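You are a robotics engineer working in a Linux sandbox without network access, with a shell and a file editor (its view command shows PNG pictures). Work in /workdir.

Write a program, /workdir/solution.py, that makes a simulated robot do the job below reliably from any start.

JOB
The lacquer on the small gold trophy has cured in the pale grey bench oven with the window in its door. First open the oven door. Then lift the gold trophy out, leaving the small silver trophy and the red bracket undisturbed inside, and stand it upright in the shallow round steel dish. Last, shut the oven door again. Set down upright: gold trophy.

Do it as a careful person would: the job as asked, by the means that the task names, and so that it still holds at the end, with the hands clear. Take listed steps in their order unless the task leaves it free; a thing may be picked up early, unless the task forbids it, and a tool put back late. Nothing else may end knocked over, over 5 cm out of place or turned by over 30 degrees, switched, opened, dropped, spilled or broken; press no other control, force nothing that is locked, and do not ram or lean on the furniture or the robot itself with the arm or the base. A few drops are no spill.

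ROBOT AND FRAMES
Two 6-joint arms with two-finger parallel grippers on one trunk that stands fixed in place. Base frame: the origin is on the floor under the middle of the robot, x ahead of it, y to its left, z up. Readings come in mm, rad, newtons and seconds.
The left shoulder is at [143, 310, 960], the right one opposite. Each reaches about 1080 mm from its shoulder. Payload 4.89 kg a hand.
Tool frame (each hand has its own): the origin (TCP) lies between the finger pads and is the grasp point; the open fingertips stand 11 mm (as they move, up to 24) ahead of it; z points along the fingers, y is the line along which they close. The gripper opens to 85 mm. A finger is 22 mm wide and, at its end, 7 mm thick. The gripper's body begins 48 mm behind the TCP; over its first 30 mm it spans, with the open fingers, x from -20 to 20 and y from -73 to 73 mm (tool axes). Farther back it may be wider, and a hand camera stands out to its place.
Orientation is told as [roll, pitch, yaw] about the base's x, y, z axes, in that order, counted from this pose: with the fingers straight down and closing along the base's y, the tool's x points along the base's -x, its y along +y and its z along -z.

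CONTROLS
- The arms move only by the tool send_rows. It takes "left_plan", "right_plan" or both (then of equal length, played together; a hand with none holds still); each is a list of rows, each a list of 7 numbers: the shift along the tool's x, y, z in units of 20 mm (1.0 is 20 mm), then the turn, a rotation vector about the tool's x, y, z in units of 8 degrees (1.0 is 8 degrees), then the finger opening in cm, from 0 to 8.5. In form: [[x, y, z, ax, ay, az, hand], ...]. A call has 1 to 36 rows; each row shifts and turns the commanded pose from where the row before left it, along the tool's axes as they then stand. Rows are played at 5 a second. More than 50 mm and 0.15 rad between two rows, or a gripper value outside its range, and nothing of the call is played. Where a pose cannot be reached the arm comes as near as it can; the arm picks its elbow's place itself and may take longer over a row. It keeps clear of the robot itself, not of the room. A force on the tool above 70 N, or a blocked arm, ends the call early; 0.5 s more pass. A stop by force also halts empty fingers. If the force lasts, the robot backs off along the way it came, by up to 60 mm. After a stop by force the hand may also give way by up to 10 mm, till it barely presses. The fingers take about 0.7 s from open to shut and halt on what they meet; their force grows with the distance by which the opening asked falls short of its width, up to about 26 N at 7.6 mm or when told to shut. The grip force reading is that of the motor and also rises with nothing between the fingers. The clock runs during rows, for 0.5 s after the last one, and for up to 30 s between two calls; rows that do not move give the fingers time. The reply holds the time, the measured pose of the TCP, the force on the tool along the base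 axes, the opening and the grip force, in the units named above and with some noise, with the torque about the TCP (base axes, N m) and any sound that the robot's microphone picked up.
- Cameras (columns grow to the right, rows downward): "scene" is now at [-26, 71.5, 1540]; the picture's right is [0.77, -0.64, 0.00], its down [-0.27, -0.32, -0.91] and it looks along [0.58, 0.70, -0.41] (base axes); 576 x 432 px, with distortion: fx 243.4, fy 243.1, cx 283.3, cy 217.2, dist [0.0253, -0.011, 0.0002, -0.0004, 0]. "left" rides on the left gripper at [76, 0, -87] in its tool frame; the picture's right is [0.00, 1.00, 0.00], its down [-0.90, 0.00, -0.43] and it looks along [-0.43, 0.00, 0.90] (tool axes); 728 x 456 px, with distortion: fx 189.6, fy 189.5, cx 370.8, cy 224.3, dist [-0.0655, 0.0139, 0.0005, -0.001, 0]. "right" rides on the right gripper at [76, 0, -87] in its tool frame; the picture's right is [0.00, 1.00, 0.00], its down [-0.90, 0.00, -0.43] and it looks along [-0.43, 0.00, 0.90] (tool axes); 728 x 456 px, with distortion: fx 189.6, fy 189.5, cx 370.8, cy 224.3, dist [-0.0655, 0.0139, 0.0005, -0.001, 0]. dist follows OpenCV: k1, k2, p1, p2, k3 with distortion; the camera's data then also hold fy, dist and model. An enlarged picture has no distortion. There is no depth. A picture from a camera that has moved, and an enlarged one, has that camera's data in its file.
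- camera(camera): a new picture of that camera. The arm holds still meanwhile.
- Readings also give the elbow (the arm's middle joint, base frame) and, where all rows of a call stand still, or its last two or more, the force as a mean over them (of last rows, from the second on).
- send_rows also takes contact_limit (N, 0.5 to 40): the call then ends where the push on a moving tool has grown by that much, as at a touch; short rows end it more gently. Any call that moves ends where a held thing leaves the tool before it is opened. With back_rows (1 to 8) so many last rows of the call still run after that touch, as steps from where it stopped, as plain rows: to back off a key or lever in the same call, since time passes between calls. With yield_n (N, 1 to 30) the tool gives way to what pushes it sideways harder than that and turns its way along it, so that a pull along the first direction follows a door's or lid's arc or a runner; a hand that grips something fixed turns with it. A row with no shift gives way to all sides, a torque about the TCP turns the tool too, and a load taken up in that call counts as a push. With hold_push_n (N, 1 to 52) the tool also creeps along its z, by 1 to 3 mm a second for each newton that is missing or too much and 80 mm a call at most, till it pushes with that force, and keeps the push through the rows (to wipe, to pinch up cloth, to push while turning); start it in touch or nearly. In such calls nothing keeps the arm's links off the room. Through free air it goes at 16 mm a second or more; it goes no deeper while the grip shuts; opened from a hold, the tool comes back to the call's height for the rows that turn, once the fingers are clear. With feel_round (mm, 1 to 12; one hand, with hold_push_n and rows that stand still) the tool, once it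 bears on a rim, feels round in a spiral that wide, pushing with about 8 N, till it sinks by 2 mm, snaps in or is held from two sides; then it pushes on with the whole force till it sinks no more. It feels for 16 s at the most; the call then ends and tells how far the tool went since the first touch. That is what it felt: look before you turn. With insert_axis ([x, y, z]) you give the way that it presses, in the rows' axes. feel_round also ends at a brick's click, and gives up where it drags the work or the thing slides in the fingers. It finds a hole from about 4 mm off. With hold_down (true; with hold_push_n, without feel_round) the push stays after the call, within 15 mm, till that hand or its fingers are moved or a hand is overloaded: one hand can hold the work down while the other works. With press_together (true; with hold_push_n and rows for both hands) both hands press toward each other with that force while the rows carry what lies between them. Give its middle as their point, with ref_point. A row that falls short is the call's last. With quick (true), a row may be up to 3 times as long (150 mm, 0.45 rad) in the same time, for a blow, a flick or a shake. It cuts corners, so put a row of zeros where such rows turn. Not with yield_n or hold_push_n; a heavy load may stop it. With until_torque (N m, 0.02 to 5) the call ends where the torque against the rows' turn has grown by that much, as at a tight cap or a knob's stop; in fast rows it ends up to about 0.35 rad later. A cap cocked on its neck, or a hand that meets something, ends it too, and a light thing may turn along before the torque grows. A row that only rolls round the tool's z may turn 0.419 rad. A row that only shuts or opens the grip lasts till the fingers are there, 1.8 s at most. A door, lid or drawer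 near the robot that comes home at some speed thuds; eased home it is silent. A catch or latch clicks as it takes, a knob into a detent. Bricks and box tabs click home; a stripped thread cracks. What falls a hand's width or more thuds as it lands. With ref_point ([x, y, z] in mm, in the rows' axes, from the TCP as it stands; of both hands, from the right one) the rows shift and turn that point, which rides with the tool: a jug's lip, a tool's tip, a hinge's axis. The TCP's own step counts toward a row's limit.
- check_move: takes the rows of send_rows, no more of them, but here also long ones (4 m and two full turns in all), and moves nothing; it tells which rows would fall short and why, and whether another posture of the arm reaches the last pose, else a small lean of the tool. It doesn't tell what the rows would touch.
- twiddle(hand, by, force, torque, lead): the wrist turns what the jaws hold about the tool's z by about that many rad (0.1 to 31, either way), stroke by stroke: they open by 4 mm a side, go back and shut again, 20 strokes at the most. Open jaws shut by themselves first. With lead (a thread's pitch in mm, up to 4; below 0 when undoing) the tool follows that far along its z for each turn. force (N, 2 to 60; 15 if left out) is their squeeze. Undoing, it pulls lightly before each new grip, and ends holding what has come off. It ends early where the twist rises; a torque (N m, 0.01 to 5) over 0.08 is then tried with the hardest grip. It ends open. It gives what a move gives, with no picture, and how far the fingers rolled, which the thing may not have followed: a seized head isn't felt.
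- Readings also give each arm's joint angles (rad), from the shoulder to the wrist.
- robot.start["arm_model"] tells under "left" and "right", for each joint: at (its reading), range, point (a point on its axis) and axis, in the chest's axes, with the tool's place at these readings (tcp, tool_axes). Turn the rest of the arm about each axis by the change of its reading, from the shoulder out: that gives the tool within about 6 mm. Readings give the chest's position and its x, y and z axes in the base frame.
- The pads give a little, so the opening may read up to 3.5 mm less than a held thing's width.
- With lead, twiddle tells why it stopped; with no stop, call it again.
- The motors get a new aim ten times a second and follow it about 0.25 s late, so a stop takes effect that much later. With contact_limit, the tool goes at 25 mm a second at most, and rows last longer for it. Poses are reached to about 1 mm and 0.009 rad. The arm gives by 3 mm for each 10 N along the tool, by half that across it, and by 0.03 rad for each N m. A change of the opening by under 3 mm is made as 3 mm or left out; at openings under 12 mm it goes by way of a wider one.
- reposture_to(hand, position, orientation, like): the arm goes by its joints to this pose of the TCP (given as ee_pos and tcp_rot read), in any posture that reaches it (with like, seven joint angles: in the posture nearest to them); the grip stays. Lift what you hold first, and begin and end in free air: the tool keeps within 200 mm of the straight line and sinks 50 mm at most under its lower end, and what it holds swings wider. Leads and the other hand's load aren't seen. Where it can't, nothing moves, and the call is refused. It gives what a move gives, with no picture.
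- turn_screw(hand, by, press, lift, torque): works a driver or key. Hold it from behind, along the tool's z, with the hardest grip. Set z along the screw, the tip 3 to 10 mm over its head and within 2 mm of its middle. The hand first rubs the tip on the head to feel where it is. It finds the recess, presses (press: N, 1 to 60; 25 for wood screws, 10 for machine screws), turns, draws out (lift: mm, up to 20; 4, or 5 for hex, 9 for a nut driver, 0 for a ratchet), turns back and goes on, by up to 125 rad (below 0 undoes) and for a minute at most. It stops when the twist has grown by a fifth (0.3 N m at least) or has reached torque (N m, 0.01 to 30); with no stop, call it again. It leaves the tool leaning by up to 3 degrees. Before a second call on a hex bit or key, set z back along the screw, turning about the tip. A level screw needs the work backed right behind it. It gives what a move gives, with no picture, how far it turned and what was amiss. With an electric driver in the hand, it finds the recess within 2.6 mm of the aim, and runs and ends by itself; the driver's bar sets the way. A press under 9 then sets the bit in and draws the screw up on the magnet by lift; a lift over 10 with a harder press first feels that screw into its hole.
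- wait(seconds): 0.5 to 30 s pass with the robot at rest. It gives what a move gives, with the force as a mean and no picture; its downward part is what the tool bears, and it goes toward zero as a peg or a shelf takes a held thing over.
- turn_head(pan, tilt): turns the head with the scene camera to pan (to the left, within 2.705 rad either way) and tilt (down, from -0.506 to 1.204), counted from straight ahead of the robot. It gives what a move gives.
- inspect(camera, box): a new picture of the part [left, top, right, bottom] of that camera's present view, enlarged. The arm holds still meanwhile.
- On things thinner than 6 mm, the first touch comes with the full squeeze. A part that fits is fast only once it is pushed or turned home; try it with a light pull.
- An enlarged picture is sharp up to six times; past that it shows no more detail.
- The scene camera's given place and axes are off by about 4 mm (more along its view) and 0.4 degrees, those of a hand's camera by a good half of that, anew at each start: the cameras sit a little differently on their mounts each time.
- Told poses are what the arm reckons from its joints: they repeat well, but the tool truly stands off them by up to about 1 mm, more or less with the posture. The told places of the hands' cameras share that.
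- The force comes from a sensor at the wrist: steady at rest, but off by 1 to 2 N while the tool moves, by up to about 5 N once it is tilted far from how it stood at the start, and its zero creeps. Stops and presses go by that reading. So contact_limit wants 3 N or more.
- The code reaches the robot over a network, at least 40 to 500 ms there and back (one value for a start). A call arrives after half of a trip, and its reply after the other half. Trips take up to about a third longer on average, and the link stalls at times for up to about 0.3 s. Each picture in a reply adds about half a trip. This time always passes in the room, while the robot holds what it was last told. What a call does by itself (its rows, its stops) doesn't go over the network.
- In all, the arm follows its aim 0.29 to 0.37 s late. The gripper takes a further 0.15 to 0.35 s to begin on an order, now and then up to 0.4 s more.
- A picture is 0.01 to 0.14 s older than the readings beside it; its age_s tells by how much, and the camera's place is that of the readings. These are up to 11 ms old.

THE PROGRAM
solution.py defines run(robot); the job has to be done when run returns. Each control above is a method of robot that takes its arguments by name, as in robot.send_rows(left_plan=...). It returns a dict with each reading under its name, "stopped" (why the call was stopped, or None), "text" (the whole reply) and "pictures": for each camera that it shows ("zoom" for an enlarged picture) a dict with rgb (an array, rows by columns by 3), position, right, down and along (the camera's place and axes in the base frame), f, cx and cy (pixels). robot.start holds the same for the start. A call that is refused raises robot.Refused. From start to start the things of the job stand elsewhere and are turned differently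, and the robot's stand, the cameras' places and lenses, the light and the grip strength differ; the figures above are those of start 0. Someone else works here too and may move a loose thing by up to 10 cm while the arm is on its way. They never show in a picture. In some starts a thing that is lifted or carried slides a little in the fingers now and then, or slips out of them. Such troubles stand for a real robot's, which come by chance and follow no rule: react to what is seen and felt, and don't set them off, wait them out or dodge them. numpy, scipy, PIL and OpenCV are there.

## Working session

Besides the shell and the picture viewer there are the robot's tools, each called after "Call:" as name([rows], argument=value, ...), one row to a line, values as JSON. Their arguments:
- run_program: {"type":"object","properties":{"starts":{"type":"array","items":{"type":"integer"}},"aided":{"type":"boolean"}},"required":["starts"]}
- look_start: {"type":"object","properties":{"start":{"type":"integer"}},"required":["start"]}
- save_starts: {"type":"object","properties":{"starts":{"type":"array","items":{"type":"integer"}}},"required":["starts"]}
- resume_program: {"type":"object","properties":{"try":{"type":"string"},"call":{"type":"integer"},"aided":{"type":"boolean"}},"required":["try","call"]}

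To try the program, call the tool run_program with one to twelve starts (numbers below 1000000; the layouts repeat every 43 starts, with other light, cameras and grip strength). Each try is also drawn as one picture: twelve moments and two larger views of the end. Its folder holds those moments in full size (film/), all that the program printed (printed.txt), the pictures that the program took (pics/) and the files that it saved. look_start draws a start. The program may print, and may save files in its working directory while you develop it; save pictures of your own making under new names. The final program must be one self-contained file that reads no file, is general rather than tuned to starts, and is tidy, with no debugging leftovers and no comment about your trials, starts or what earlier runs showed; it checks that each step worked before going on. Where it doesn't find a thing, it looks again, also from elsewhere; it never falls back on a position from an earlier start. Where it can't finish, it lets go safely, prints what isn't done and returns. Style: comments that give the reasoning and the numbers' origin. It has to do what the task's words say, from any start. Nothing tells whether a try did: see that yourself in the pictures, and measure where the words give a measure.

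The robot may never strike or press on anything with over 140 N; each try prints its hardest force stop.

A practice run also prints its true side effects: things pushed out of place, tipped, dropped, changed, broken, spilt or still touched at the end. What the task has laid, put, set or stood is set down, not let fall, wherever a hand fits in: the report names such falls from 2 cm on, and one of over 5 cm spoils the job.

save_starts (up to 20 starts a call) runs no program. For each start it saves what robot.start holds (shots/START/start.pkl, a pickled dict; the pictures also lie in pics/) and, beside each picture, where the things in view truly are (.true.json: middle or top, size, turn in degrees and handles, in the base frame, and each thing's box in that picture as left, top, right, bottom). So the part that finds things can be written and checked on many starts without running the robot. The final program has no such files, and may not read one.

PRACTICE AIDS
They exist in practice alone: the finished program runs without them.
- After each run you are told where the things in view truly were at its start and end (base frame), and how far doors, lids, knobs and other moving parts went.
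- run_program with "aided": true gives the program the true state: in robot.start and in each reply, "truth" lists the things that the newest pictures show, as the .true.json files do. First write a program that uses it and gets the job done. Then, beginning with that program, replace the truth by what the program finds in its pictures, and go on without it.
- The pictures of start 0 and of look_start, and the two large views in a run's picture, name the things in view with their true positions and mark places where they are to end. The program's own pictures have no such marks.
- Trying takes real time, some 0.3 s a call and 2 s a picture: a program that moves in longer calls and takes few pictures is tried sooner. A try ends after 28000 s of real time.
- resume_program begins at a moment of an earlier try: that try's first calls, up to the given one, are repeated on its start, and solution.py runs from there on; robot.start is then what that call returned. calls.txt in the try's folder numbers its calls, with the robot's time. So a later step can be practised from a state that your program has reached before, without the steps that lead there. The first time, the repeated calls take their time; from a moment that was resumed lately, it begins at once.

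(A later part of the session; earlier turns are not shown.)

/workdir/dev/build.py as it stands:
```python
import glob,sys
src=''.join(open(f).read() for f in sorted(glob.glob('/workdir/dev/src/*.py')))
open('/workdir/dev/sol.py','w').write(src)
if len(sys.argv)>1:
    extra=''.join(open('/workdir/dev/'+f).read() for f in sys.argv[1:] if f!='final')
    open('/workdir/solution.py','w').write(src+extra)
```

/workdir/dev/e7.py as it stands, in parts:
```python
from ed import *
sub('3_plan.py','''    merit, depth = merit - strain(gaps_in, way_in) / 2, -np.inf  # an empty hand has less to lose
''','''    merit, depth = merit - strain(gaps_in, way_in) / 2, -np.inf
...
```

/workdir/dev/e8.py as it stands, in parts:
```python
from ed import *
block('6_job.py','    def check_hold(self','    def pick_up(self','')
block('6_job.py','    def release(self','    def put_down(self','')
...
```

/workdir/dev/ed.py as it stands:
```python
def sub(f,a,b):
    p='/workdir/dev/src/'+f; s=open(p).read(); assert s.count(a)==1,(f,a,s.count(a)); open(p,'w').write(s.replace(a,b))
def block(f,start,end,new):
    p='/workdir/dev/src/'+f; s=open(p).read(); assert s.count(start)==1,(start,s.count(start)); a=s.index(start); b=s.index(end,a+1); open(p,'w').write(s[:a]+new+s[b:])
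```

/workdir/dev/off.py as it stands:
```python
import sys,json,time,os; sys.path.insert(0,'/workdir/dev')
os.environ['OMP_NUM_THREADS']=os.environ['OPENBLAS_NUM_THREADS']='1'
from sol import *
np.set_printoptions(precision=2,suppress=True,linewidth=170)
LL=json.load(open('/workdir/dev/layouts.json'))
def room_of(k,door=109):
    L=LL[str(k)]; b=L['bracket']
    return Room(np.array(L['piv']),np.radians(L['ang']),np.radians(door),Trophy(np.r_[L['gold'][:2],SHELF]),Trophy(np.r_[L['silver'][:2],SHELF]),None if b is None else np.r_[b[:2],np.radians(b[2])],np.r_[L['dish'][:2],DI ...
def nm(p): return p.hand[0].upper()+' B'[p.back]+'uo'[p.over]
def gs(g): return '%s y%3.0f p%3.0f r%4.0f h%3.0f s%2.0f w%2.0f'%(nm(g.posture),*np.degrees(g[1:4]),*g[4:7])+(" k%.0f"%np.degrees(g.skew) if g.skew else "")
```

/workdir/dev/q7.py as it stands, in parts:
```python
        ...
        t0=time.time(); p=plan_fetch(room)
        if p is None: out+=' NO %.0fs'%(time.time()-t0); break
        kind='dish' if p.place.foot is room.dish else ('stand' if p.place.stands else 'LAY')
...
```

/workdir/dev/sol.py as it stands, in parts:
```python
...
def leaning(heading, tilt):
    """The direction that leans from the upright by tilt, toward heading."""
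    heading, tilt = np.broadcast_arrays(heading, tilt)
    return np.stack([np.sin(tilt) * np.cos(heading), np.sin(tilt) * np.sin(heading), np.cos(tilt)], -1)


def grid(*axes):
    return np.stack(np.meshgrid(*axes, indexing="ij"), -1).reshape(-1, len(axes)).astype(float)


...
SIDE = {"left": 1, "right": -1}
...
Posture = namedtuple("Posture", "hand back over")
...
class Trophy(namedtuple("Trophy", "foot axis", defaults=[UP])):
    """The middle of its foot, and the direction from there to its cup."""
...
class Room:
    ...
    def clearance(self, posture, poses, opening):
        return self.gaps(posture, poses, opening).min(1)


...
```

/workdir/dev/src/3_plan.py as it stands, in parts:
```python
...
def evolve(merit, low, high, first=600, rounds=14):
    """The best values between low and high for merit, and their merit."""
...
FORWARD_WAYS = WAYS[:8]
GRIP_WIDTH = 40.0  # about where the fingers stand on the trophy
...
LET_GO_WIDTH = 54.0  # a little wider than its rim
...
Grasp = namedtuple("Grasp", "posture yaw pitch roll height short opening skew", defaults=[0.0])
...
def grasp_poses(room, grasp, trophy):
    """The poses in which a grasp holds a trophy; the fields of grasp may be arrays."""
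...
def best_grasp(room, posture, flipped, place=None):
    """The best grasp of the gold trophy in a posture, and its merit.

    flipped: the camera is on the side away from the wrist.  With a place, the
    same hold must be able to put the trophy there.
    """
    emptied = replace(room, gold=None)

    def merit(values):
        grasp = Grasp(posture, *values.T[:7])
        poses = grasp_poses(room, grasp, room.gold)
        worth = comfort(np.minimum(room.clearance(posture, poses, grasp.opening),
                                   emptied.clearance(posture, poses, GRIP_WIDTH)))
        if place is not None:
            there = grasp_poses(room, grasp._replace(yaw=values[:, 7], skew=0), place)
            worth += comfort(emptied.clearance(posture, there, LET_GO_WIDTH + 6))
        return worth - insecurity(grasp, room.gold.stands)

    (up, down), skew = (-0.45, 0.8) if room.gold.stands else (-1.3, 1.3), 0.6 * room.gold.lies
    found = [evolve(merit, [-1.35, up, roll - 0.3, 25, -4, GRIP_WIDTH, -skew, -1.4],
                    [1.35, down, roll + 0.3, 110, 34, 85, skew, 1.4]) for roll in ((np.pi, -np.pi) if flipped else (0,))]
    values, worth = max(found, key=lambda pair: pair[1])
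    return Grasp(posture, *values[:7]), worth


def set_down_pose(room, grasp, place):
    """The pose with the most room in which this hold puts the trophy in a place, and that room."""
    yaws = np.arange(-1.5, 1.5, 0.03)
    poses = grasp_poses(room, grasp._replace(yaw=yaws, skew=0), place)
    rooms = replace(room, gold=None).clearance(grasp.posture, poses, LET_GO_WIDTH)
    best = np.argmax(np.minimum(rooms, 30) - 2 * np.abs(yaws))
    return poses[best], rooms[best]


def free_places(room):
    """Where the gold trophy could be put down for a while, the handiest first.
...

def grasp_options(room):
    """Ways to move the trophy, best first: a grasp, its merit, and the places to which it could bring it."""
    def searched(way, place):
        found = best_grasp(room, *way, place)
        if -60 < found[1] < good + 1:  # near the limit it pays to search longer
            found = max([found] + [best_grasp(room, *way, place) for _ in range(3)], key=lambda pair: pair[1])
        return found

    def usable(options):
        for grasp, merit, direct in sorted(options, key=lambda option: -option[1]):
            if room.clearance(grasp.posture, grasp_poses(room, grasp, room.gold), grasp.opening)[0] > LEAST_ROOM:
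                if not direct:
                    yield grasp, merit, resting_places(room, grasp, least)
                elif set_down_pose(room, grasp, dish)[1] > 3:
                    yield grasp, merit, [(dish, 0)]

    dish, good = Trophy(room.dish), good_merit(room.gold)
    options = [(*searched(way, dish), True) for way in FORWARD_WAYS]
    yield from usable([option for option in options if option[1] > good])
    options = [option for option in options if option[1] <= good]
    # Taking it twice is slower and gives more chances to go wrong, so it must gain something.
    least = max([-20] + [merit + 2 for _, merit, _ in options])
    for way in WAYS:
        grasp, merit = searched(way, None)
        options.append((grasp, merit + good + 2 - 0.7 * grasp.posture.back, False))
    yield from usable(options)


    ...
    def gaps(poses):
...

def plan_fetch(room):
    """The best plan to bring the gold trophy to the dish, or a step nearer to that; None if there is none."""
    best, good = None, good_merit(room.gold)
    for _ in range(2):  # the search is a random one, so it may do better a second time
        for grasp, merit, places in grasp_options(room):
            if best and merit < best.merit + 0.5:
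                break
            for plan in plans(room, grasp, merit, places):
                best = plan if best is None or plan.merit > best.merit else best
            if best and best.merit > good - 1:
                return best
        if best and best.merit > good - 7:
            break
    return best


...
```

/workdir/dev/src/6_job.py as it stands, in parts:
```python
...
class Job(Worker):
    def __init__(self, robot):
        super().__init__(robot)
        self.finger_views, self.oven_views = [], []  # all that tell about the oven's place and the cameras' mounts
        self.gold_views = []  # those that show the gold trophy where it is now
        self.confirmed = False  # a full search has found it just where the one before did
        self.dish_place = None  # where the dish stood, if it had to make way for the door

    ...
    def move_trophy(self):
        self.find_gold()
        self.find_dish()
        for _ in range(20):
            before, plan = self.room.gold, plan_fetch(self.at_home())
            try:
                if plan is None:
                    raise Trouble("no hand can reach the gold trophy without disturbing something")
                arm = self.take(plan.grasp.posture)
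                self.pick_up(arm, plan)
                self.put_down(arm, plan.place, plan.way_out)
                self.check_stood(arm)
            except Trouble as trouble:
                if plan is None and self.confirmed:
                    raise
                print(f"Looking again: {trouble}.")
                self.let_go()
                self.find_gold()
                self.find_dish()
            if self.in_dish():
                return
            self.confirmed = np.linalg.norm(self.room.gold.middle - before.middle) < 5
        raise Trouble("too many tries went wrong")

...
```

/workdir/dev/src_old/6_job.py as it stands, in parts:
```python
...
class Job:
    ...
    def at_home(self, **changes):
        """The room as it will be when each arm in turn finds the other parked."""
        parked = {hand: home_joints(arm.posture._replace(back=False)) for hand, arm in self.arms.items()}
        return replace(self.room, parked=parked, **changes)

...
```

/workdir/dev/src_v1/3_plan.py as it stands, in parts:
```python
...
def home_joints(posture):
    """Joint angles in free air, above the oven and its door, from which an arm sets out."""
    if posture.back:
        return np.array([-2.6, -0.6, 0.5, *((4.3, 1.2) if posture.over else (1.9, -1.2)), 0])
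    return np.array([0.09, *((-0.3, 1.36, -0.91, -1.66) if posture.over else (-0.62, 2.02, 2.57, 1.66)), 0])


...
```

```bash
cd /workdir/dev; cat > e.py <<'EOF'
from ed import *
sub('3_plan.py','''    found = [evolve(merit, [-1.35, up, roll - 0.3, 25, -4, GRIP_WIDTH, -skew, -1.4],
                    [1.35, down, roll + 0.3, 110, 34, 85, skew, 1.4]) for roll in ((np.pi, -np.pi) if flipped else (0,))]
''','''    found = [evolve(merit, [-1.35, up, roll - 0.3, 25, -4, GRIP_WIDTH, -skew, -1.4],
                    [1.35, down, roll + 0.3, 110, 34, 85, skew, 1.4])
             for roll in ((np.pi, -np.pi) if flipped else (0,))]
''')
sub('3_plan.py','def grasp_options(room):','def grasp_options(room, detour):')
sub('3_plan.py','options = [(*searched(way, dish), True) for way in FORWARD_WAYS]','options = [(*searched(way, dish), True) for way in FORWARD_WAYS if not detour]')
sub('3_plan.py','''def plan_fetch(room):
    """The best plan to bring the gold trophy to the dish, or a step nearer to that; None if there is none."""
''','''def plan_fetch(room, detour=False):
    """The best plan to bring the gold trophy to the dish, or a step nearer to that; None if there is none.

    detour: it must go to another place first.
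    """
''')
sub('3_plan.py','in grasp_options(room):','in grasp_options(room, detour):')
sub('6_job.py','self.confirmed = False  # a full search has found it just where the one before did','self.confirmed = 0  # how many full searches in a row have found it just where the one before did')
sub('6_job.py','''            before, plan = self.room.gold, plan_fetch(self.at_home())
''','''            before, room = self.room.gold, self.at_home()
            # What has twice come to nothing is tried another way.
            plan = self.confirmed > 1 and plan_fetch(room, detour=True) or plan_fetch(room)
''')
sub('6_job.py','''            self.confirmed = np.linalg.norm(self.room.gold.middle - before.middle) < 5
''','''            self.confirmed = self.confirmed + 1 if np.linalg.norm(self.room.gold.middle - before.middle) < 5 else 0
''')
EOF
python3 e.py && python3 build.py; awk 'length>120{print FILENAME": "FNR}' src/*.py
cat > q8.py <<'EOF'
from off import *
for k,xy in ((10,(-8,-338)),):
    room=room_of(k); room.parked={h:home_joints(Posture(h,False,False)) for h in SIDE}
    room.gold=Trophy(np.r_[xy,104.],leaning(0,np.pi)); out=str(k)
    for step in range(4):
        t0=time.time(); p=plan_fetch(room,step==0)
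        if p is None: out+=' NO %.0fs'%(time.time()-t0); break
        kind='dish' if p.place.foot is room.dish else ('stand' if p.place.stands else 'LAY')
        out+=' | %s m%.0f %s %s %.0fs'%(gs(p.grasp).replace('  ',' '),p.merit,kind,p.place.foot,time.time()-t0)
        if kind=='dish': break
        room.gold=p.place
    print(out,flush=True)
EOF
ulimit -v 1400000; timeout 500 python3 q8.py
```

```text
10 NO 65s
```

```bash
cd /workdir/dev; grep -n -A4 "^def grid" src/*.py; cat > e.py <<'EOF'
from ed import *
sub('3_plan.py','''    """The pose with the most room in which this hold puts the trophy in a place, and that room."""
    yaws = np.arange(-1.5, 1.5, 0.03)
    poses = grasp_poses(room, grasp._replace(yaw=yaws, skew=0), place)
    rooms = replace(room, gold=None).clearance(grasp.posture, poses, LET_GO_WIDTH)
    best = np.argmax(np.minimum(rooms, 30) - 2 * np.abs(yaws))
''','''    """The pose with the most room in which this hold puts the trophy in a place, and that room.

    Only where there is no room otherwise it is tilted by 3 degrees, from which it rights itself.
    """
    yaws, tilts = grid(np.arange(-1.5, 1.5, 0.03), [0, -0.05, 0.05]).T
    poses = grasp_poses(room, grasp._replace(yaw=yaws, pitch=grasp.pitch + tilts, skew=0), place)
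    rooms = replace(room, gold=None).clearance(grasp.posture, poses, LET_GO_WIDTH)
    best = np.argmax(np.where(tilts, np.minimum(rooms - 8, 0), np.minimum(rooms, 30)) - 2 * np.abs(yaws))
''')
EOF
python3 e.py && python3 build.py
cat > q9.py <<'EOF'
from off import *
room=room_of(10); room.parked={h:home_joints(Posture(h,False,False)) for h in SIDE}
room.gold=Trophy(np.r_[-8,-338,104.],leaning(0,np.pi))
for p,h in ((-3,48),(1,45),(-3,45),(1,48),(-7,45)):
    g=Grasp(Posture('left',False,True),.2,np.radians(p),np.radians(-178),h,7,50)
    pose,r=set_down_pose(room,g,Trophy(room.dish)); gg=replace(room,gold=None).gaps(g.posture,pose[None],54)[0]
    print(p,h,np.degrees(pose[3:]),r,gg.argmin(),len(gg))
EOF
python3 q9.py
```

```text
src/1_kin.py:60:def grid(*axes):
src/1_kin.py-61-    return np.stack(np.meshgrid(*axes, indexing="ij"), -1).reshape(-1, len(axes)).astype(float)
src/1_kin.py-62-
src/1_kin.py-63-
src/1_kin.py-64-def box_corners(low, high):
-3 48 [   0.   -3. -178.] 2.7782135009765625 49 154
1 45 [   5.16   -1.86 -178.  ] 0.8469945342548968 152 154
-3 45 [   0.   -3. -178.] 0.6725883483886719 39 154
1 48 [   5.16   -1.86 -178.  ] 0.8469945342548968 152 154
-7 45 [   0.   -7. -178.] -3.4705801010131836 39 154
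```

```bash
cd /workdir; python3 dev/build.py logged.py; cp -r dev/src dev/src_v5
```

```text
(no output)
```

Call:
run_program(starts=[1053,1054,1055,1056,1057,1058,1059,1060,1061,1062,1063], aided=true)

```text
start 1053: the program ran to its end; ended at 303 s after 86 calls; force stops 0; side effects: none; picture: runs/055_start1053/film.png
truly, at the start (base frame, mm): curing oven door middle [865.0, 79.0, 1074.0], turned to 0.0 degrees (shut 0.0, open 110.0); trophy middle [1088.0, 5.0, 1048.0], turned 112.0 degrees; steel parts dish middle [751.0, -130.0, 913.0], turned 74.0 degrees; trophy middle [963.0, 67.0, 1048.0], turned 30.0 degrees; powdered bracket middle [938.0, 188.0, 1018.0], turned 94.0 degrees; curing oven heat dial middle [868.0, -175.0, 1100.0], turned to 0.0 degrees (shut 0.0, open 90.0); tarnished bolt middle [760.0, 498.0, 910.0], turned -90.0 degrees
truly, at the end (base frame, mm): curing oven door middle [865.0, 79.0, 1074.0], turned to 0.0 degrees (shut 0.0, open 110.0); trophy middle [1088.0, 5.0, 1048.0], turned 112.0 degrees; steel parts dish middle [750.0, -132.0, 913.0], turned 69.0 degrees; trophy middle [963.0, 67.0, 1048.0], turned 30.0 degrees; powdered bracket middle [938.0, 188.0, 1018.0], turned 94.0 degrees
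truly, parts that move: curing oven door turns from 0 (shut) to 110 (open) degrees: 0 at the start, 0 to 108.5 on the way, 0 at the end; curing oven heat dial turns from 0 (shut) to 90 (open) degrees: 0 at the start, 0 to 0 on the way, 0 at the end; curing oven start button slides from 0 (shut) to 5 (open) mm: -0 at the start, -0 to -0 on the way, -0 at the end; curing oven stop button slides from 0 (shut) to 5 (open) mm: -0 at the start, -0 to -0 on the way, -0 at the end; paint shaker start button slides from 0 (shut) to 5 (open) mm: -0 at the start, -0 to -0 on the way, -0 at the end; curing oven fan turns from 0 (shut) to 360 (open) degrees: 0 at the start, 0 to 0 on the way, 0 at the end; paint shaker stop button slides from 0 (shut) to 5 (open) mm: -0 at the start, -0 to -0 on the way, -0 at the end
Looking again: no hand can reach the gold trophy without disturbing something.
NOT DONE: standing the gold trophy in the dish, because no hand can reach the gold trophy without disturbing something.

start 1054: the program ran to its end; ended at 391 s after 135 calls; force stops 0; side effects: none; picture: runs/055_start1054/film.png
truly, at the start (base frame, mm): curing oven door middle [815.0, -20.0, 1074.0], turned to 0.0 degrees (shut 0.0, open 110.0); trophy middle [1046.0, 4.0, 1048.0], turned 143.0 degrees; steel parts dish middle [740.0, -293.0, 913.0], turned 65.0 degrees; trophy middle [978.0, -128.0, 1048.0], turned 36.0 degrees; powdered bracket middle [949.0, 25.0, 1018.0], turned 160.0 degrees
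truly, at the end (base frame, mm): curing oven door middle [815.0, -20.0, 1074.0], turned to -0.0 degrees (shut 0.0, open 110.0); trophy middle [736.0, -293.0, 956.0], turned 97.0 degrees; steel parts dish middle [740.0, -293.0, 913.0], turned 65.0 degrees; trophy middle [978.0, -128.0, 1048.0], turned 36.0 degrees; powdered bracket middle [949.0, 25.0, 1018.0], turned 160.0 degrees
truly, parts that move: curing oven door turns from 0 (shut) to 110 (open) degrees: 0 at the start, 0 to 109.4 on the way, -0 at the end; curing oven heat dial turns from 0 (shut) to 90 (open) degrees: 0 at the start, 0 to 0 on the way, 0 at the end; curing oven start button slides from 0 (shut) to 5 (open) mm: -0 at the start, -0 to -0 on the way, -0 at the end; curing oven stop button slides from 0 (shut) to 5 (open) mm: -0 at the start, -0 to -0 on the way, -0 at the end; curing oven fan turns from 0 (shut) to 360 (open) degrees: 0 at the start, 0 to 0 on the way, 0 at the end; wing nuts drawer slides from 0 (shut) to 115 (open) mm: 0 at the start, 0 to 0 on the way, 0 at the end; axle nuts drawer slides from 0 (shut) to 115 (open) mm: 0 at the start, 0 to 0 on the way, 0 at the end; dome nuts drawer slides from 0 (shut) to 115 (open) mm: 0 at the start, 0 to 0 on the way, 0 at the end
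Done: the gold trophy stands in the dish and the oven is shut.

start 1055: the program ran to its end; ended at 391 s after 134 calls; force stops 0; side effects: none; picture: runs/055_start1055/film.png
truly, at the start (base frame, mm): curing oven door middle [765.0, 30.0, 1074.0], turned to 0.0 degrees (shut 0.0, open 110.0); trophy middle [974.0, 56.0, 1048.0], turned 114.0 degrees; steel parts dish middle [843.0, -438.0, 913.0], turned 4.0 degrees; trophy middle [914.0, -33.0, 1048.0], turned 98.0 degrees; powdered bracket middle [959.0, 131.0, 1018.0], turned -158.0 degrees; curing oven heat dial middle [768.0, -225.0, 1100.0], turned to 0.0 degrees (shut 0.0, open 90.0); curing oven start button middle [771.0, -200.0, 960.0], slid to -0.0 (shut 0.0, open 5.0); curing oven stop button middle [771.0, -250.0, 960.0], slid to -0.0 (shut 0.0, open 5.0)
truly, at the end (base frame, mm): curing oven door middle [765.0, 30.0, 1074.0], turned to 0.0 degrees (shut 0.0, open 110.0); trophy middle [843.0, -438.0, 956.0], turned -154.0 degrees; steel parts dish middle [843.0, -438.0, 913.0], turned 4.0 degrees; trophy middle [914.0, -33.0, 1048.0], turned 98.0 degrees; powdered bracket middle [959.0, 131.0, 1018.0], turned -158.0 degrees; curing oven heat dial middle [768.0, -225.0, 1100.0], turned to 0.0 degrees (shut 0.0, open 90.0)
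truly, parts that move: curing oven door turns from 0 (shut) to 110 (open) degrees: 0 at the start, 0 to 108.8 on the way, 0 at the end; curing oven heat dial turns from 0 (shut) to 90 (open) degrees: 0 at the start, 0 to 0 on the way, 0 at the end; curing oven start button slides from 0 (shut) to 5 (open) mm: -0 at the start, -0 to -0 on the way, -0 at the end; curing oven stop button slides from 0 (shut) to 5 (open) mm: -0 at the start, -0 to -0 on the way, -0 at the end; curing oven fan turns from 0 (shut) to 360 (open) degrees: 0 at the start, 0 to 0 on the way, 0 at the end; wing nuts drawer slides from 0 (shut) to 115 (open) mm: -0 at the start, -0 to -0 on the way, -0 at the end; axle nuts drawer slides from 0 (shut) to 115 (open) mm: 0 at the start, 0 to 0 on the way, 0 at the end; dome nuts drawer slides from 0 (shut) to 115 (open) mm: 0 at the start, 0 to 0 on the way, 0 at the end
Looking again: the gold trophy slipped out of the fingers.
Looking again: the gold trophy is no longer where it was.
Done: the gold trophy stands in the dish and the oven is shut.

start 1056: the program ran to its end; ended at 433 s after 144 calls; force stops 0; side effects: none; picture: runs/055_start1056/film.png
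truly, at the start (base frame, mm): curing oven door middle [815.0, 30.0, 1074.0], turned to 0.0 degrees (shut 0.0, open 110.0); trophy middle [1032.0, -6.0, 1048.0], turned 96.0 degrees; steel parts dish middle [799.0, -379.0, 913.0], turned -82.0 degrees; trophy middle [1037.0, -81.0, 1048.0], turned 165.0 degrees; powdered bracket middle [926.0, -56.0, 1018.0], turned 89.0 degrees
truly, at the end (base frame, mm): curing oven door middle [815.0, 30.0, 1074.0], turned to 0.0 degrees (shut 0.0, open 110.0); trophy middle [802.0, -381.0, 956.0], turned 47.0 degrees; steel parts dish middle [799.0, -379.0, 913.0], turned -82.0 degrees; trophy middle [1037.0, -81.0, 1048.0], turned 165.0 degrees; powdered bracket middle [926.0, -56.0, 1018.0], turned 89.0 degrees
truly, parts that move: curing oven door turns from 0 (shut) to 110 (open) degrees: 0 at the start, 0 to 109.1 on the way, 0 at the end; curing oven heat dial turns from 0 (shut) to 90 (open) degrees: 0 at the start, 0 to 0 on the way, 0 at the end; curing oven start button slides from 0 (shut) to 5 (open) mm: -0 at the start, -0 to -0 on the way, -0 at the end; curing oven stop button slides from 0 (shut) to 5 (open) mm: -0 at the start, -0 to -0 on the way, -0 at the end; curing oven fan turns from 0 (shut) to 360 (open) degrees: 0 at the start, 0 to 0 on the way, 0 at the end; wing nuts drawer slides from 0 (shut) to 115 (open) mm: -0 at the start, -0 to -0 on the way, -0 at the end; axle nuts drawer slides from 0 (shut) to 115 (open) mm: 0 at the start, 0 to 0 on the way, 0 at the end; dome nuts drawer slides from 0 (shut) to 115 (open) mm: 0 at the start, 0 to 0 on the way, 0 at the end
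Done: the gold trophy stands in the dish and the oven is shut.

start 1057: the program ran to its end; ended at 322 s after 92 calls; force stops 0; side effects: none; picture: runs/055_start1057/film.png
truly, at the start (base frame, mm): curing oven door middle [815.0, 29.0, 1074.0], turned to 0.0 degrees (shut 0.0, open 110.0); trophy middle [1010.0, -34.0, 1048.0], turned 155.0 degrees; steel parts dish middle [713.0, -200.0, 913.0], turned 82.0 degrees; trophy middle [914.0, -18.0, 1048.0], turned 169.0 degrees; powdered bracket middle [921.0, 73.0, 1018.0], turned 157.0 degrees; curing oven heat dial middle [818.0, -225.0, 1100.0], turned to 0.0 degrees (shut 0.0, open 90.0)
truly, at the end (base frame, mm): curing oven door middle [815.0, 29.0, 1074.0], turned to 0.0 degrees (shut 0.0, open 110.0); trophy middle [708.0, -219.0, 956.0], turned 142.0 degrees; steel parts dish middle [712.0, -218.0, 913.0], turned 80.0 degrees; trophy middle [914.0, -18.0, 1048.0], turned 169.0 degrees; powdered bracket middle [921.0, 73.0, 1018.0], turned 157.0 degrees
truly, parts that move: curing oven door turns from 0 (shut) to 110 (open) degrees: 0 at the start, 0 to 108.9 on the way, 0 at the end; curing oven heat dial turns from 0 (shut) to 90 (open) degrees: 0 at the start, 0 to 0 on the way, 0 at the end; curing oven start button slides from 0 (shut) to 5 (open) mm: -0 at the start, -0 to -0 on the way, -0 at the end; curing oven stop button slides from 0 (shut) to 5 (open) mm: -0 at the start, -0 to -0 on the way, -0 at the end; paint shaker start button slides from 0 (shut) to 5 (open) mm: -0 at the start, -0 to -0 on the way, -0 at the end; curing oven fan turns from 0 (shut) to 360 (open) degrees: 0 at the start, 0 to 0 on the way, 0 at the end; wing nuts drawer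 slides from 0 (shut) to 115 (open) mm: -0 at the start, -0 to -0 on the way, -0 at the end; dome nuts drawer slides from 0 (shut) to 115 (open) mm: 0 at the start, 0 to 0 on the way, 0 at the end
Done: the gold trophy stands in the dish and the oven is shut.

start 1058: the program ran to its end; ended at 252 s after 69 calls; force stops 0; side effects: none; picture: runs/055_start1058/film.png
truly, at the start (base frame, mm): curing oven door middle [951.0, -60.0, 1074.0], turned to 0.0 degrees (shut 0.0, open 110.0); trophy middle [1143.0, -80.0, 1048.0], turned -45.0 degrees; steel parts dish middle [719.0, -411.0, 913.0], turned 105.0 degrees; powdered bracket middle [1083.0, -230.0, 1018.0], turned 10.0 degrees
truly, at the end (base frame, mm): curing oven door middle [951.0, -60.0, 1074.0], turned to -0.0 degrees (shut 0.0, open 110.0); trophy middle [1143.0, -80.0, 1048.0], turned -45.0 degrees; steel parts dish middle [719.0, -411.0, 913.0], turned 105.0 degrees; powdered bracket middle [1083.0, -230.0, 1018.0], turned 10.0 degrees; curing oven heat dial middle [773.0, -243.0, 1100.0], turned to 0.0 degrees (shut 0.0, open 90.0)
truly, parts that move: curing oven door turns from 0 (shut) to 110 (open) degrees: 0 at the start, 0 to 102 on the way, -0 at the end; curing oven heat dial turns from 0 (shut) to 90 (open) degrees: 0 at the start, 0 to 0 on the way, 0 at the end; curing oven start button slides from 0 (shut) to 5 (open) mm: -0 at the start, -0 to -0 on the way, -0 at the end; curing oven stop button slides from 0 (shut) to 5 (open) mm: -0 at the start, -0 to -0 on the way, -0 at the end; curing oven fan turns from 0 (shut) to 360 (open) degrees: 0 at the start, 0 to 0 on the way, 0 at the end
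Looking again: no hand can reach the gold trophy without disturbing something.
NOT DONE: standing the gold trophy in the dish, because no hand can reach the gold trophy without disturbing something.

start 1059: the program ran to its end; ended at 234 s after 82 calls; force stops 0; side effects: none; picture: runs/055_start1059/film.png
truly, at the start (base frame, mm): curing oven door middle [815.0, -21.0, 1074.0], turned to 0.0 degrees (shut 0.0, open 110.0); trophy middle [871.0, 79.0, 1048.0], turned 31.0 degrees; steel parts dish middle [725.0, -563.0, 913.0], turned 143.0 degrees; trophy middle [1019.0, -74.0, 1048.0], turned -122.0 degrees; powdered bracket middle [930.0, -84.0, 1018.0], turned -67.0 degrees
truly, at the end (base frame, mm): curing oven door middle [815.0, -21.0, 1074.0], turned to -0.0 degrees (shut 0.0, open 110.0); trophy middle [720.0, -563.0, 956.0], turned -18.0 degrees; steel parts dish middle [725.0, -563.0, 913.0], turned 143.0 degrees; trophy middle [1019.0, -74.0, 1048.0], turned -122.0 degrees; powdered bracket middle [930.0, -84.0, 1018.0], turned -67.0 degrees
truly, parts that move: curing oven door turns from 0 (shut) to 110 (open) degrees: 0 at the start, 0 to 109.2 on the way, -0 at the end; curing oven heat dial turns from 0 (shut) to 90 (open) degrees: 0 at the start, 0 to 0 on the way, 0 at the end; curing oven start button slides from 0 (shut) to 5 (open) mm: -0 at the start, -0 to -0 on the way, -0 at the end; curing oven stop button slides from 0 (shut) to 5 (open) mm: -0 at the start, -0 to -0 on the way, -0 at the end; curing oven fan turns from 0 (shut) to 360 (open) degrees: 0 at the start, 0 to 0 on the way, 0 at the end; paint shaker start button slides from 0 (shut) to 5 (open) mm: -0 at the start, -0 to -0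 on the way, -0 at the end; paint shaker stop button slides from 0 (shut) to 5 (open) mm: -0 at the start, -0 to -0 on the way, -0 at the end; shaker cradle slides from -15 (shut) to 15 (open) mm: -0 at the start, -0 to -0 on the way, -0 at the end
Done: the gold trophy stands in the dish and the oven is shut.

start 1060: the program ran to its end; ended at 284 s after 87 calls; force stops 0; side effects: none; picture: runs/055_start1060/film.png
truly, at the start (base frame, mm): curing oven door middle [765.0, -21.0, 1074.0], turned to 0.0 degrees (shut 0.0, open 110.0); trophy middle [982.0, 36.0, 1048.0], turned -172.0 degrees; steel parts dish middle [642.0, -254.0, 913.0], turned 80.0 degrees; trophy middle [888.0, 16.0, 1048.0], turned -165.0 degrees; powdered bracket middle [965.0, -59.0, 1018.0], turned 179.0 degrees; curing oven heat dial middle [768.0, -275.0, 1100.0], turned to 0.0 degrees (shut 0.0, open 90.0)
truly, at the end (base frame, mm): curing oven door middle [765.0, -21.0, 1074.0], turned to -0.0 degrees (shut 0.0, open 110.0); trophy middle [641.0, -255.0, 956.0], turned -165.0 degrees; steel parts dish middle [642.0, -254.0, 913.0], turned 80.0 degrees; trophy middle [888.0, 16.0, 1048.0], turned -164.0 degrees; powdered bracket middle [965.0, -59.0, 1018.0], turned 179.0 degrees; curing oven heat dial middle [768.0, -275.0, 1100.0], turned to 0.0 degrees (shut 0.0, open 90.0)
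truly, parts that move: curing oven door turns from 0 (shut) to 110 (open) degrees: 0 at the start, 0 to 108.8 on the way, -0 at the end; curing oven heat dial turns from 0 (shut) to 90 (open) degrees: 0 at the start, 0 to 0 on the way, 0 at the end; curing oven start button slides from 0 (shut) to 5 (open) mm: -0 at the start, -0 to -0 on the way, -0 at the end; curing oven stop button slides from 0 (shut) to 5 (open) mm: -0 at the start, -0 to -0 on the way, -0 at the end; curing oven fan turns from 0 (shut) to 360 (open) degrees: 0 at the start, 0 to 0 on the way, 0 at the end; wing nuts drawer slides from 0 (shut) to 115 (open) mm: -0 at the start, -0 to -0 on the way, -0 at the end; axle nuts drawer slides from 0 (shut) to 115 (open) mm: 0 at the start, 0 to 0 on the way, 0 at the end; dome nuts drawer slides from 0 (shut) to 115 (open) mm: 0 at the start, 0 to 0 on the way, 0 at the end
Done: the gold trophy stands in the dish and the oven is shut.

start 1061: the program ran to its end; ended at 547 s after 172 calls; force stops 0; side effects: none; picture: runs/055_start1061/film.png
truly, at the start (base frame, mm): curing oven door middle [815.0, 29.0, 1074.0], turned to 0.0 degrees (shut 0.0, open 110.0); trophy middle [991.0, 114.0, 1048.0], turned 12.0 degrees; steel parts dish middle [730.0, -410.0, 913.0], turned 148.0 degrees; trophy middle [974.0, -45.0, 1048.0], turned 175.0 degrees; powdered bracket middle [892.0, 103.0, 1018.0], turned 175.0 degrees; curing oven heat dial middle [818.0, -225.0, 1100.0], turned to 0.0 degrees (shut 0.0, open 90.0); curing oven stop button middle [821.0, -250.0, 960.0], slid to -0.0 (shut 0.0, open 5.0); curing oven start button middle [821.0, -200.0, 960.0], slid to -0.0 (shut 0.0, open 5.0)
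truly, at the end (base frame, mm): curing oven door middle [815.0, 29.0, 1074.0], turned to 0.0 degrees (shut 0.0, open 110.0); trophy middle [725.0, -409.0, 956.0], turned -66.0 degrees; steel parts dish middle [730.0, -410.0, 913.0], turned 148.0 degrees; trophy middle [974.0, -45.0, 1048.0], turned 175.0 degrees; powdered bracket middle [892.0, 103.0, 1018.0], turned 175.0 degrees
truly, parts that move: curing oven door turns from 0 (shut) to 110 (open) degrees: 0 at the start, 0 to 109.2 on the way, 0 at the end; curing oven heat dial turns from 0 (shut) to 90 (open) degrees: 0 at the start, 0 to 0 on the way, 0 at the end; curing oven stop button slides from 0 (shut) to 5 (open) mm: -0 at the start, -0 to -0 on the way, -0 at the end; curing oven start button slides from 0 (shut) to 5 (open) mm: -0 at the start, -0 to -0 on the way, -0 at the end; curing oven fan turns from 0 (shut) to 360 (open) degrees: 0 at the start, 0 to 0 on the way, 0 at the end; axle nuts drawer slides from 0 (shut) to 115 (open) mm: 0 at the start, 0 to 0 on the way, 0 at the end; wing nuts drawer slides from 0 (shut) to 115 (open) mm: 0 at the start, 0 to 0 on the way, 0 at the end; dome nuts drawer slides from 0 (shut) to 115 (open) mm: 0 at the start, 0 to 0 on the way, 0 at the end
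Looking again: no hand can reach the gold trophy without disturbing something.
Done: the gold trophy stands in the dish and the oven is shut.

start 1062: the program ran to its end; ended at 248 s after 78 calls; force stops 0; side effects: none; picture: runs/055_start1062/film.png
truly, at the start (base frame, mm): curing oven door middle [815.0, 79.0, 1074.0], turned to 0.0 degrees (shut 0.0, open 110.0); trophy middle [1014.0, 28.0, 1048.0], turned 141.0 degrees; steel parts dish middle [710.0, -345.0, 913.0], turned 163.0 degrees; trophy middle [895.0, 57.0, 1048.0], turned -155.0 degrees; powdered bracket middle [1052.0, 168.0, 1018.0], turned 113.0 degrees; curing oven heat dial middle [818.0, -175.0, 1100.0], turned to 0.0 degrees (shut 0.0, open 90.0)
truly, at the end (base frame, mm): curing oven door middle [815.0, 79.0, 1074.0], turned to 0.0 degrees (shut 0.0, open 110.0); trophy middle [707.0, -344.0, 956.0], turned 108.0 degrees; steel parts dish middle [710.0, -345.0, 913.0], turned 163.0 degrees; trophy middle [895.0, 57.0, 1048.0], turned -155.0 degrees; powdered bracket middle [1052.0, 168.0, 1018.0], turned 113.0 degrees
truly, parts that move: curing oven door turns from 0 (shut) to 110 (open) degrees: 0 at the start, 0 to 108.6 on the way, 0 at the end; curing oven heat dial turns from 0 (shut) to 90 (open) degrees: 0 at the start, 0 to 0 on the way, 0 at the end; curing oven start button slides from 0 (shut) to 5 (open) mm: -0 at the start, -0 to -0 on the way, -0 at the end; curing oven stop button slides from 0 (shut) to 5 (open) mm: -0 at the start, -0 to -0 on the way, -0 at the end; curing oven fan turns from 0 (shut) to 360 (open) degrees: 0 at the start, 0 to 0 on the way, 0 at the end; wing nuts drawer slides from 0 (shut) to 115 (open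) mm: -0 at the start, -0 to -0 on the way, -0 at the end; dome nuts drawer slides from 0 (shut) to 115 (open) mm: 0 at the start, 0 to 0 on the way, 0 at the end; axle nuts drawer slides from 0 (shut) to 115 (open) mm: 0 at the start, 0 to 0 on the way, 0 at the end
Done: the gold trophy stands in the dish and the oven is shut.

start 1063: the program ran to its end; ended at 327 s after 114 calls; force stops 0; side effects: none; picture: runs/055_start1063/film.png
truly, at the start (base frame, mm): curing oven door middle [815.0, 80.0, 1074.0], turned to 0.0 degrees (shut 0.0, open 110.0); trophy middle [883.0, 162.0, 1048.0], turned -75.0 degrees; steel parts dish middle [793.0, -478.0, 913.0], turned -36.0 degrees; trophy middle [1012.0, 16.0, 1048.0], turned 46.0 degrees; powdered bracket middle [1009.0, 171.0, 1018.0], turned -70.0 degrees
truly, at the end (base frame, mm): curing oven door middle [815.0, 80.0, 1074.0], turned to 0.0 degrees (shut 0.0, open 110.0); trophy middle [791.0, -478.0, 956.0], turned 89.0 degrees; steel parts dish middle [793.0, -478.0, 913.0], turned -36.0 degrees; trophy middle [1012.0, 16.0, 1048.0], turned 46.0 degrees; powdered bracket middle [1009.0, 171.0, 1018.0], turned -70.0 degrees
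truly, parts that move: curing oven door turns from 0 (shut) to 110 (open) degrees: 0 at the start, 0 to 108.4 on the way, 0 at the end; curing oven heat dial turns from 0 (shut) to 90 (open) degrees: 0 at the start, 0 to 0 on the way, 0 at the end; curing oven start button slides from 0 (shut) to 5 (open) mm: -0 at the start, -0 to -0 on the way, -0 at the end; curing oven stop button slides from 0 (shut) to 5 (open) mm: -0 at the start, -0 to -0 on the way, -0 at the end; curing oven fan turns from 0 (shut) to 360 (open) degrees: 0 at the start, 0 to 0 on the way, 0 at the end; paint shaker start button slides from 0 (shut) to 5 (open) mm: -0 at the start, -0 to -0 on the way, -0 at the end; paint shaker stop button slides from 0 (shut) to 5 (open) mm: -0 at the start, -0 to -0 on the way, -0 at the end; shaker cradle slides from -15 (shut) to 15 (open) mm: -0 at the start, -0 to -0 on the way, -0 at the end
Looking again: the gold trophy slipped out of the fingers.
Done: the gold trophy stands in the dish and the oven is shut.
```

```bash
cd /workdir; for s in 1054 1055 1056 1061 1063; do echo == $s; grep -E "PLAN|TROUBLE|STOP|END|check_hold cpu" runs/055_start$s/log.txt | cut -c1-190; done
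```

```text
== 1054
    plan_fetch PLAN RBu y 18 p 13 r  -1 h 91 s 1 w80 [  60. -270.   96.] m-5.4 35.2s
<<< check_hold cpu 1s RBu y 18 p 13 r   0 h 90 s 1 w45 held [  57.9 -271.5  105.6] ax[0.02 0.01 1.00] mid [  59.  -270.9  157.6] true [  60.2 -270.4  155.8]
  #66 214s r send n23 cl3 [  59.7 -269.6  187.6] F [1.7, -2.9, 0.5] w 44.8 STOP stopped in row 11 (right hand): the force on the tool changed by as much as was asked; the commanded pose now 
    plan_fetch PLAN R u y-27 p 27 r   0 h 94 s 7 w77 [ -64.5 -451.1    4. ] m-2.2 8.0s
<<< check_hold cpu 0s R u y-27 p 26 r   0 h 95 s 8 w45 held [ -56.4 -299.4   35.4] ax[0.01 -0.01 1.00] mid [ -55.9 -299.8   87.4] true [ -56.9 -301.    87.8]
<<< check_hold cpu 0s R u y-27 p 26 r  -0 h 94 s10 w45 held [ -64.  -451.6   35.6] ax[0.01 -0.01 1.00] mid [ -63.5 -451.8   87.6] true [ -66.3 -453.    88.8]
  #117 327s r send n27 cl3 [ -74.6 -452.   102. ] F [3.7, -0.6, -1.7] w 45.1 STOP stopped in row 17 (right hand): the force on the tool changed by as much as was asked; the commanded pose no
END cpu 87 s, 135 calls
== 1055
    plan_fetch PLAN R u y -9 p 22 r  -1 h 70 s10 w61 [  86.9 -646.9    4. ] m-4.5 7.6s
  #53 159s r send n25  [ -78.1 -350.7  110.6] F [0.6, 4.5, 0.4] w 0.0 STOP stopped in row 14 (right hand): the held thing left the tool; the commanded pose is now the measured one 
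<< carry TROUBLE the gold trophy slipped out of the fingers
< put_down TROUBLE the gold trophy slipped out of the fingers
    plan_fetch PLAN R u y -3 p 74 r-180 h 66 s 7 w76 k2 [  86.7 -647.     4. ] m-5.9 6.5s
<< check_gold TROUBLE the gold trophy is no longer where it was
< pick_up TROUBLE the gold trophy is no longer where it was
    plan_fetch PLAN R u y -3 p 74 r-180 h 66 s 8 w77 k-1 [  86.8 -647.2    4. ] m-6.0 6.5s
<< check_hold cpu 2s R u y -3 p 74 r-178 h 68 s 8 w44 held [ -60.2 -300.3   49. ] ax[-0.80 -0.60 0.04] mid [-101.6 -331.7   51.3] true [-103.6 -332.1   50.9]
<<< check_hold cpu 2s R u y -3 p 74 r-178 h 66 s 8 w44 held [ -52.5 -600.6   38.1] ax[-0.02 -0.02 1.00] mid [ -53.8 -601.6   90. ] true [ -54.3 -602.2   89.9]
<<< check_hold cpu 2s R u y -3 p 75 r-178 h 71 s 4 w44 held [  87.2 -647.8   36.2] ax[-0.01 0.01 1.00] mid [  86.8 -647.    88.1] true [  86.5 -648.5   88.9]
  #114 319s r send n27 cl3 [  89.1 -646.    78.3] F [0.7, 1.3, -1.6] w 44.0 STOP stopped in row 17 (right hand): the force on the tool changed by as much as was asked; the commanded pose now
  #117 323s r send n14 cl5 [  88.  -647.    78.6] F [0.6, 1.6, -1.4] w 44.0 STOP stopped in row 5 (right hand): the force on the tool changed by as much as was asked; the commanded pose now 
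END cpu 86 s, 134 calls
== 1056
    plan_fetch PLAN RBu y -8 p 18 r   3 h 81 s 9 w65 [  60. -210.   96.] m-6.4 26.7s
<<< check_hold cpu 1s RBu y -8 p 18 r   0 h 81 s 9 w44 held [  61.2 -207.4  103.5] ax[-0.02 -0.03 1.00] mid [  60.3 -209.1  155.5] true [  60.9 -210.1  155.6]
  #66 220s r send n24 cl3 [  54.  -204.5  179.8] F [1.3, 3.4, 1.0] w 44.1 STOP stopped in row 12 (right hand): the force on the tool changed by as much as was asked; the commanded pose now l
    plan_fetch PLAN R o y 15 p 15 r  -0 h 96 s 2 w85 [  -6.2 -587.     4. ] m-1.9 5.9s
<<< check_hold cpu 0s R o y 15 p 12 r   0 h 93 s 0 w44 held [ -84.  -451.2   38.8] ax[0.05 0.00 1.00] mid [ -81.2 -451.    90.7] true [ -76.9 -450.3   87.7]
<<< check_hold cpu 0s R o y 15 p 13 r  -1 h 94 s 1 w44 held [  -1.1 -587.3   34.7] ax[-0.01 -0.02 1.00] mid [  -1.6 -588.2   86.7] true [   1.2 -589.2   84.7]
  #126 363s r send n27 cl3 [  -7.4 -589.   100.6] F [1.3, -0.1, 0.3] w 43.1 STOP stopped in row 14 (right hand): the force on the tool changed by as much as was asked; the commanded pose now
END cpu 75 s, 144 calls
== 1061
    plan_fetch PLAN None None None 110.1s
    plan_fetch PLAN RBu y 41 p 12 r   0 h 96 s 3 w85 [  60. -230.   96.] m-5.1 34.7s
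<<< check_hold cpu 0s RBu y 41 p 12 r   1 h 96 s 2 w46 held [  59.9 -229.5  103.4] ax[0.00 0.01 1.00] mid [  60.  -229.   155.4] true [  60.1 -228.7  156.5]
  #82 297s r send n23 cl3 [  59.  -227.5  191.6] F [1.9, 3.6, 0.7] w 46.0 STOP stopped in row 12 (right hand): the force on the tool changed by as much as was asked; the commanded pose now l
    plan_fetch PLAN R o y -9 p 14 r   0 h 95 s 2 w85 [ -75.3 -617.7    4. ] m-1.9 5.5s
<<< check_hold cpu 0s R o y -9 p 13 r  -0 h 93 s 3 w46 held [ -79.2 -455.9   38.4] ax[0.01 -0.01 1.00] mid [ -78.6 -456.3   90.4] true [ -79.6 -456.    88.6]
<<< check_hold cpu 0s R o y -9 p 12 r  -1 h 95 s 7 w46 held [ -70.3 -617.7   33.8] ax[0.03 -0.02 1.00] mid [ -68.5 -618.6   85.8] true [ -71.3 -619.    87.6]
  #142 439s r send n27 cl3 [ -82.7 -617.1  100.3] F [3.1, 3.9, 3.8] w 46.4 STOP stopped in row 17 (right hand): the force on the tool changed by as much as was asked; the commanded pose now 
END cpu 209 s, 172 calls
== 1063
    plan_fetch PLAN R u y 35 p 27 r   0 h 82 s 4 w85 [ -11.7 -737.4    4. ] m-2.0 4.6s
  #53 152s r send n25  [ -80.4 -431.8  120.8] F [1.3, 0.6, 0.4] w 22.1 STOP stopped in row 18 (right hand): the held thing left the tool; the commanded pose is now the measured one 
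<< carry TROUBLE the gold trophy slipped out of the fingers
< put_down TROUBLE the gold trophy slipped out of the fingers
    plan_fetch PLAN R u y -0 p 74 r   0 h 63 s 7 w77 k-1 [ -12.2 -737.2    4. ] m-5.8 6.4s
<< check_hold cpu 2s R u y -0 p 73 r  -2 h 63 s 9 w46 held [ -88.6 -359.3   49.7] ax[-1.00 0.00 0.02] mid [-140.5 -359.2   50.9] true [-141.5 -358.4   50.5]
<<< check_hold cpu 2s R u y -0 p 73 r   1 h 60 s11 w46 held [ -57.5 -590.5   36.9] ax[-0.00 0.02 1.00] mid [ -57.7 -589.6   88.9] true [ -58.3 -588.7   89.5]
<<< check_hold cpu 2s R u y -0 p 73 r   1 h 60 s11 w46 held [ -12.8 -735.5   37.5] ax[-0.01 0.00 1.00] mid [ -13.5 -735.4   89.5] true [ -13.8 -734.9   89.5]
  #93 256s r send n27 cl3 [ -16.3 -738.2   75. ] F [-0.2, 0.4, -1.8] w 46.0 STOP stopped in row 16 (right hand): the force on the tool changed by as much as was asked; the commanded pose now
  #96 260s r send n15 cl5 [ -17.5 -737.2   75.2] F [0.0, 0.2, -1.9] w 46.0 STOP stopped in row 5 (right hand): the force on the tool changed by as much as was asked; the commanded pose now l
END cpu 60 s, 114 calls
```

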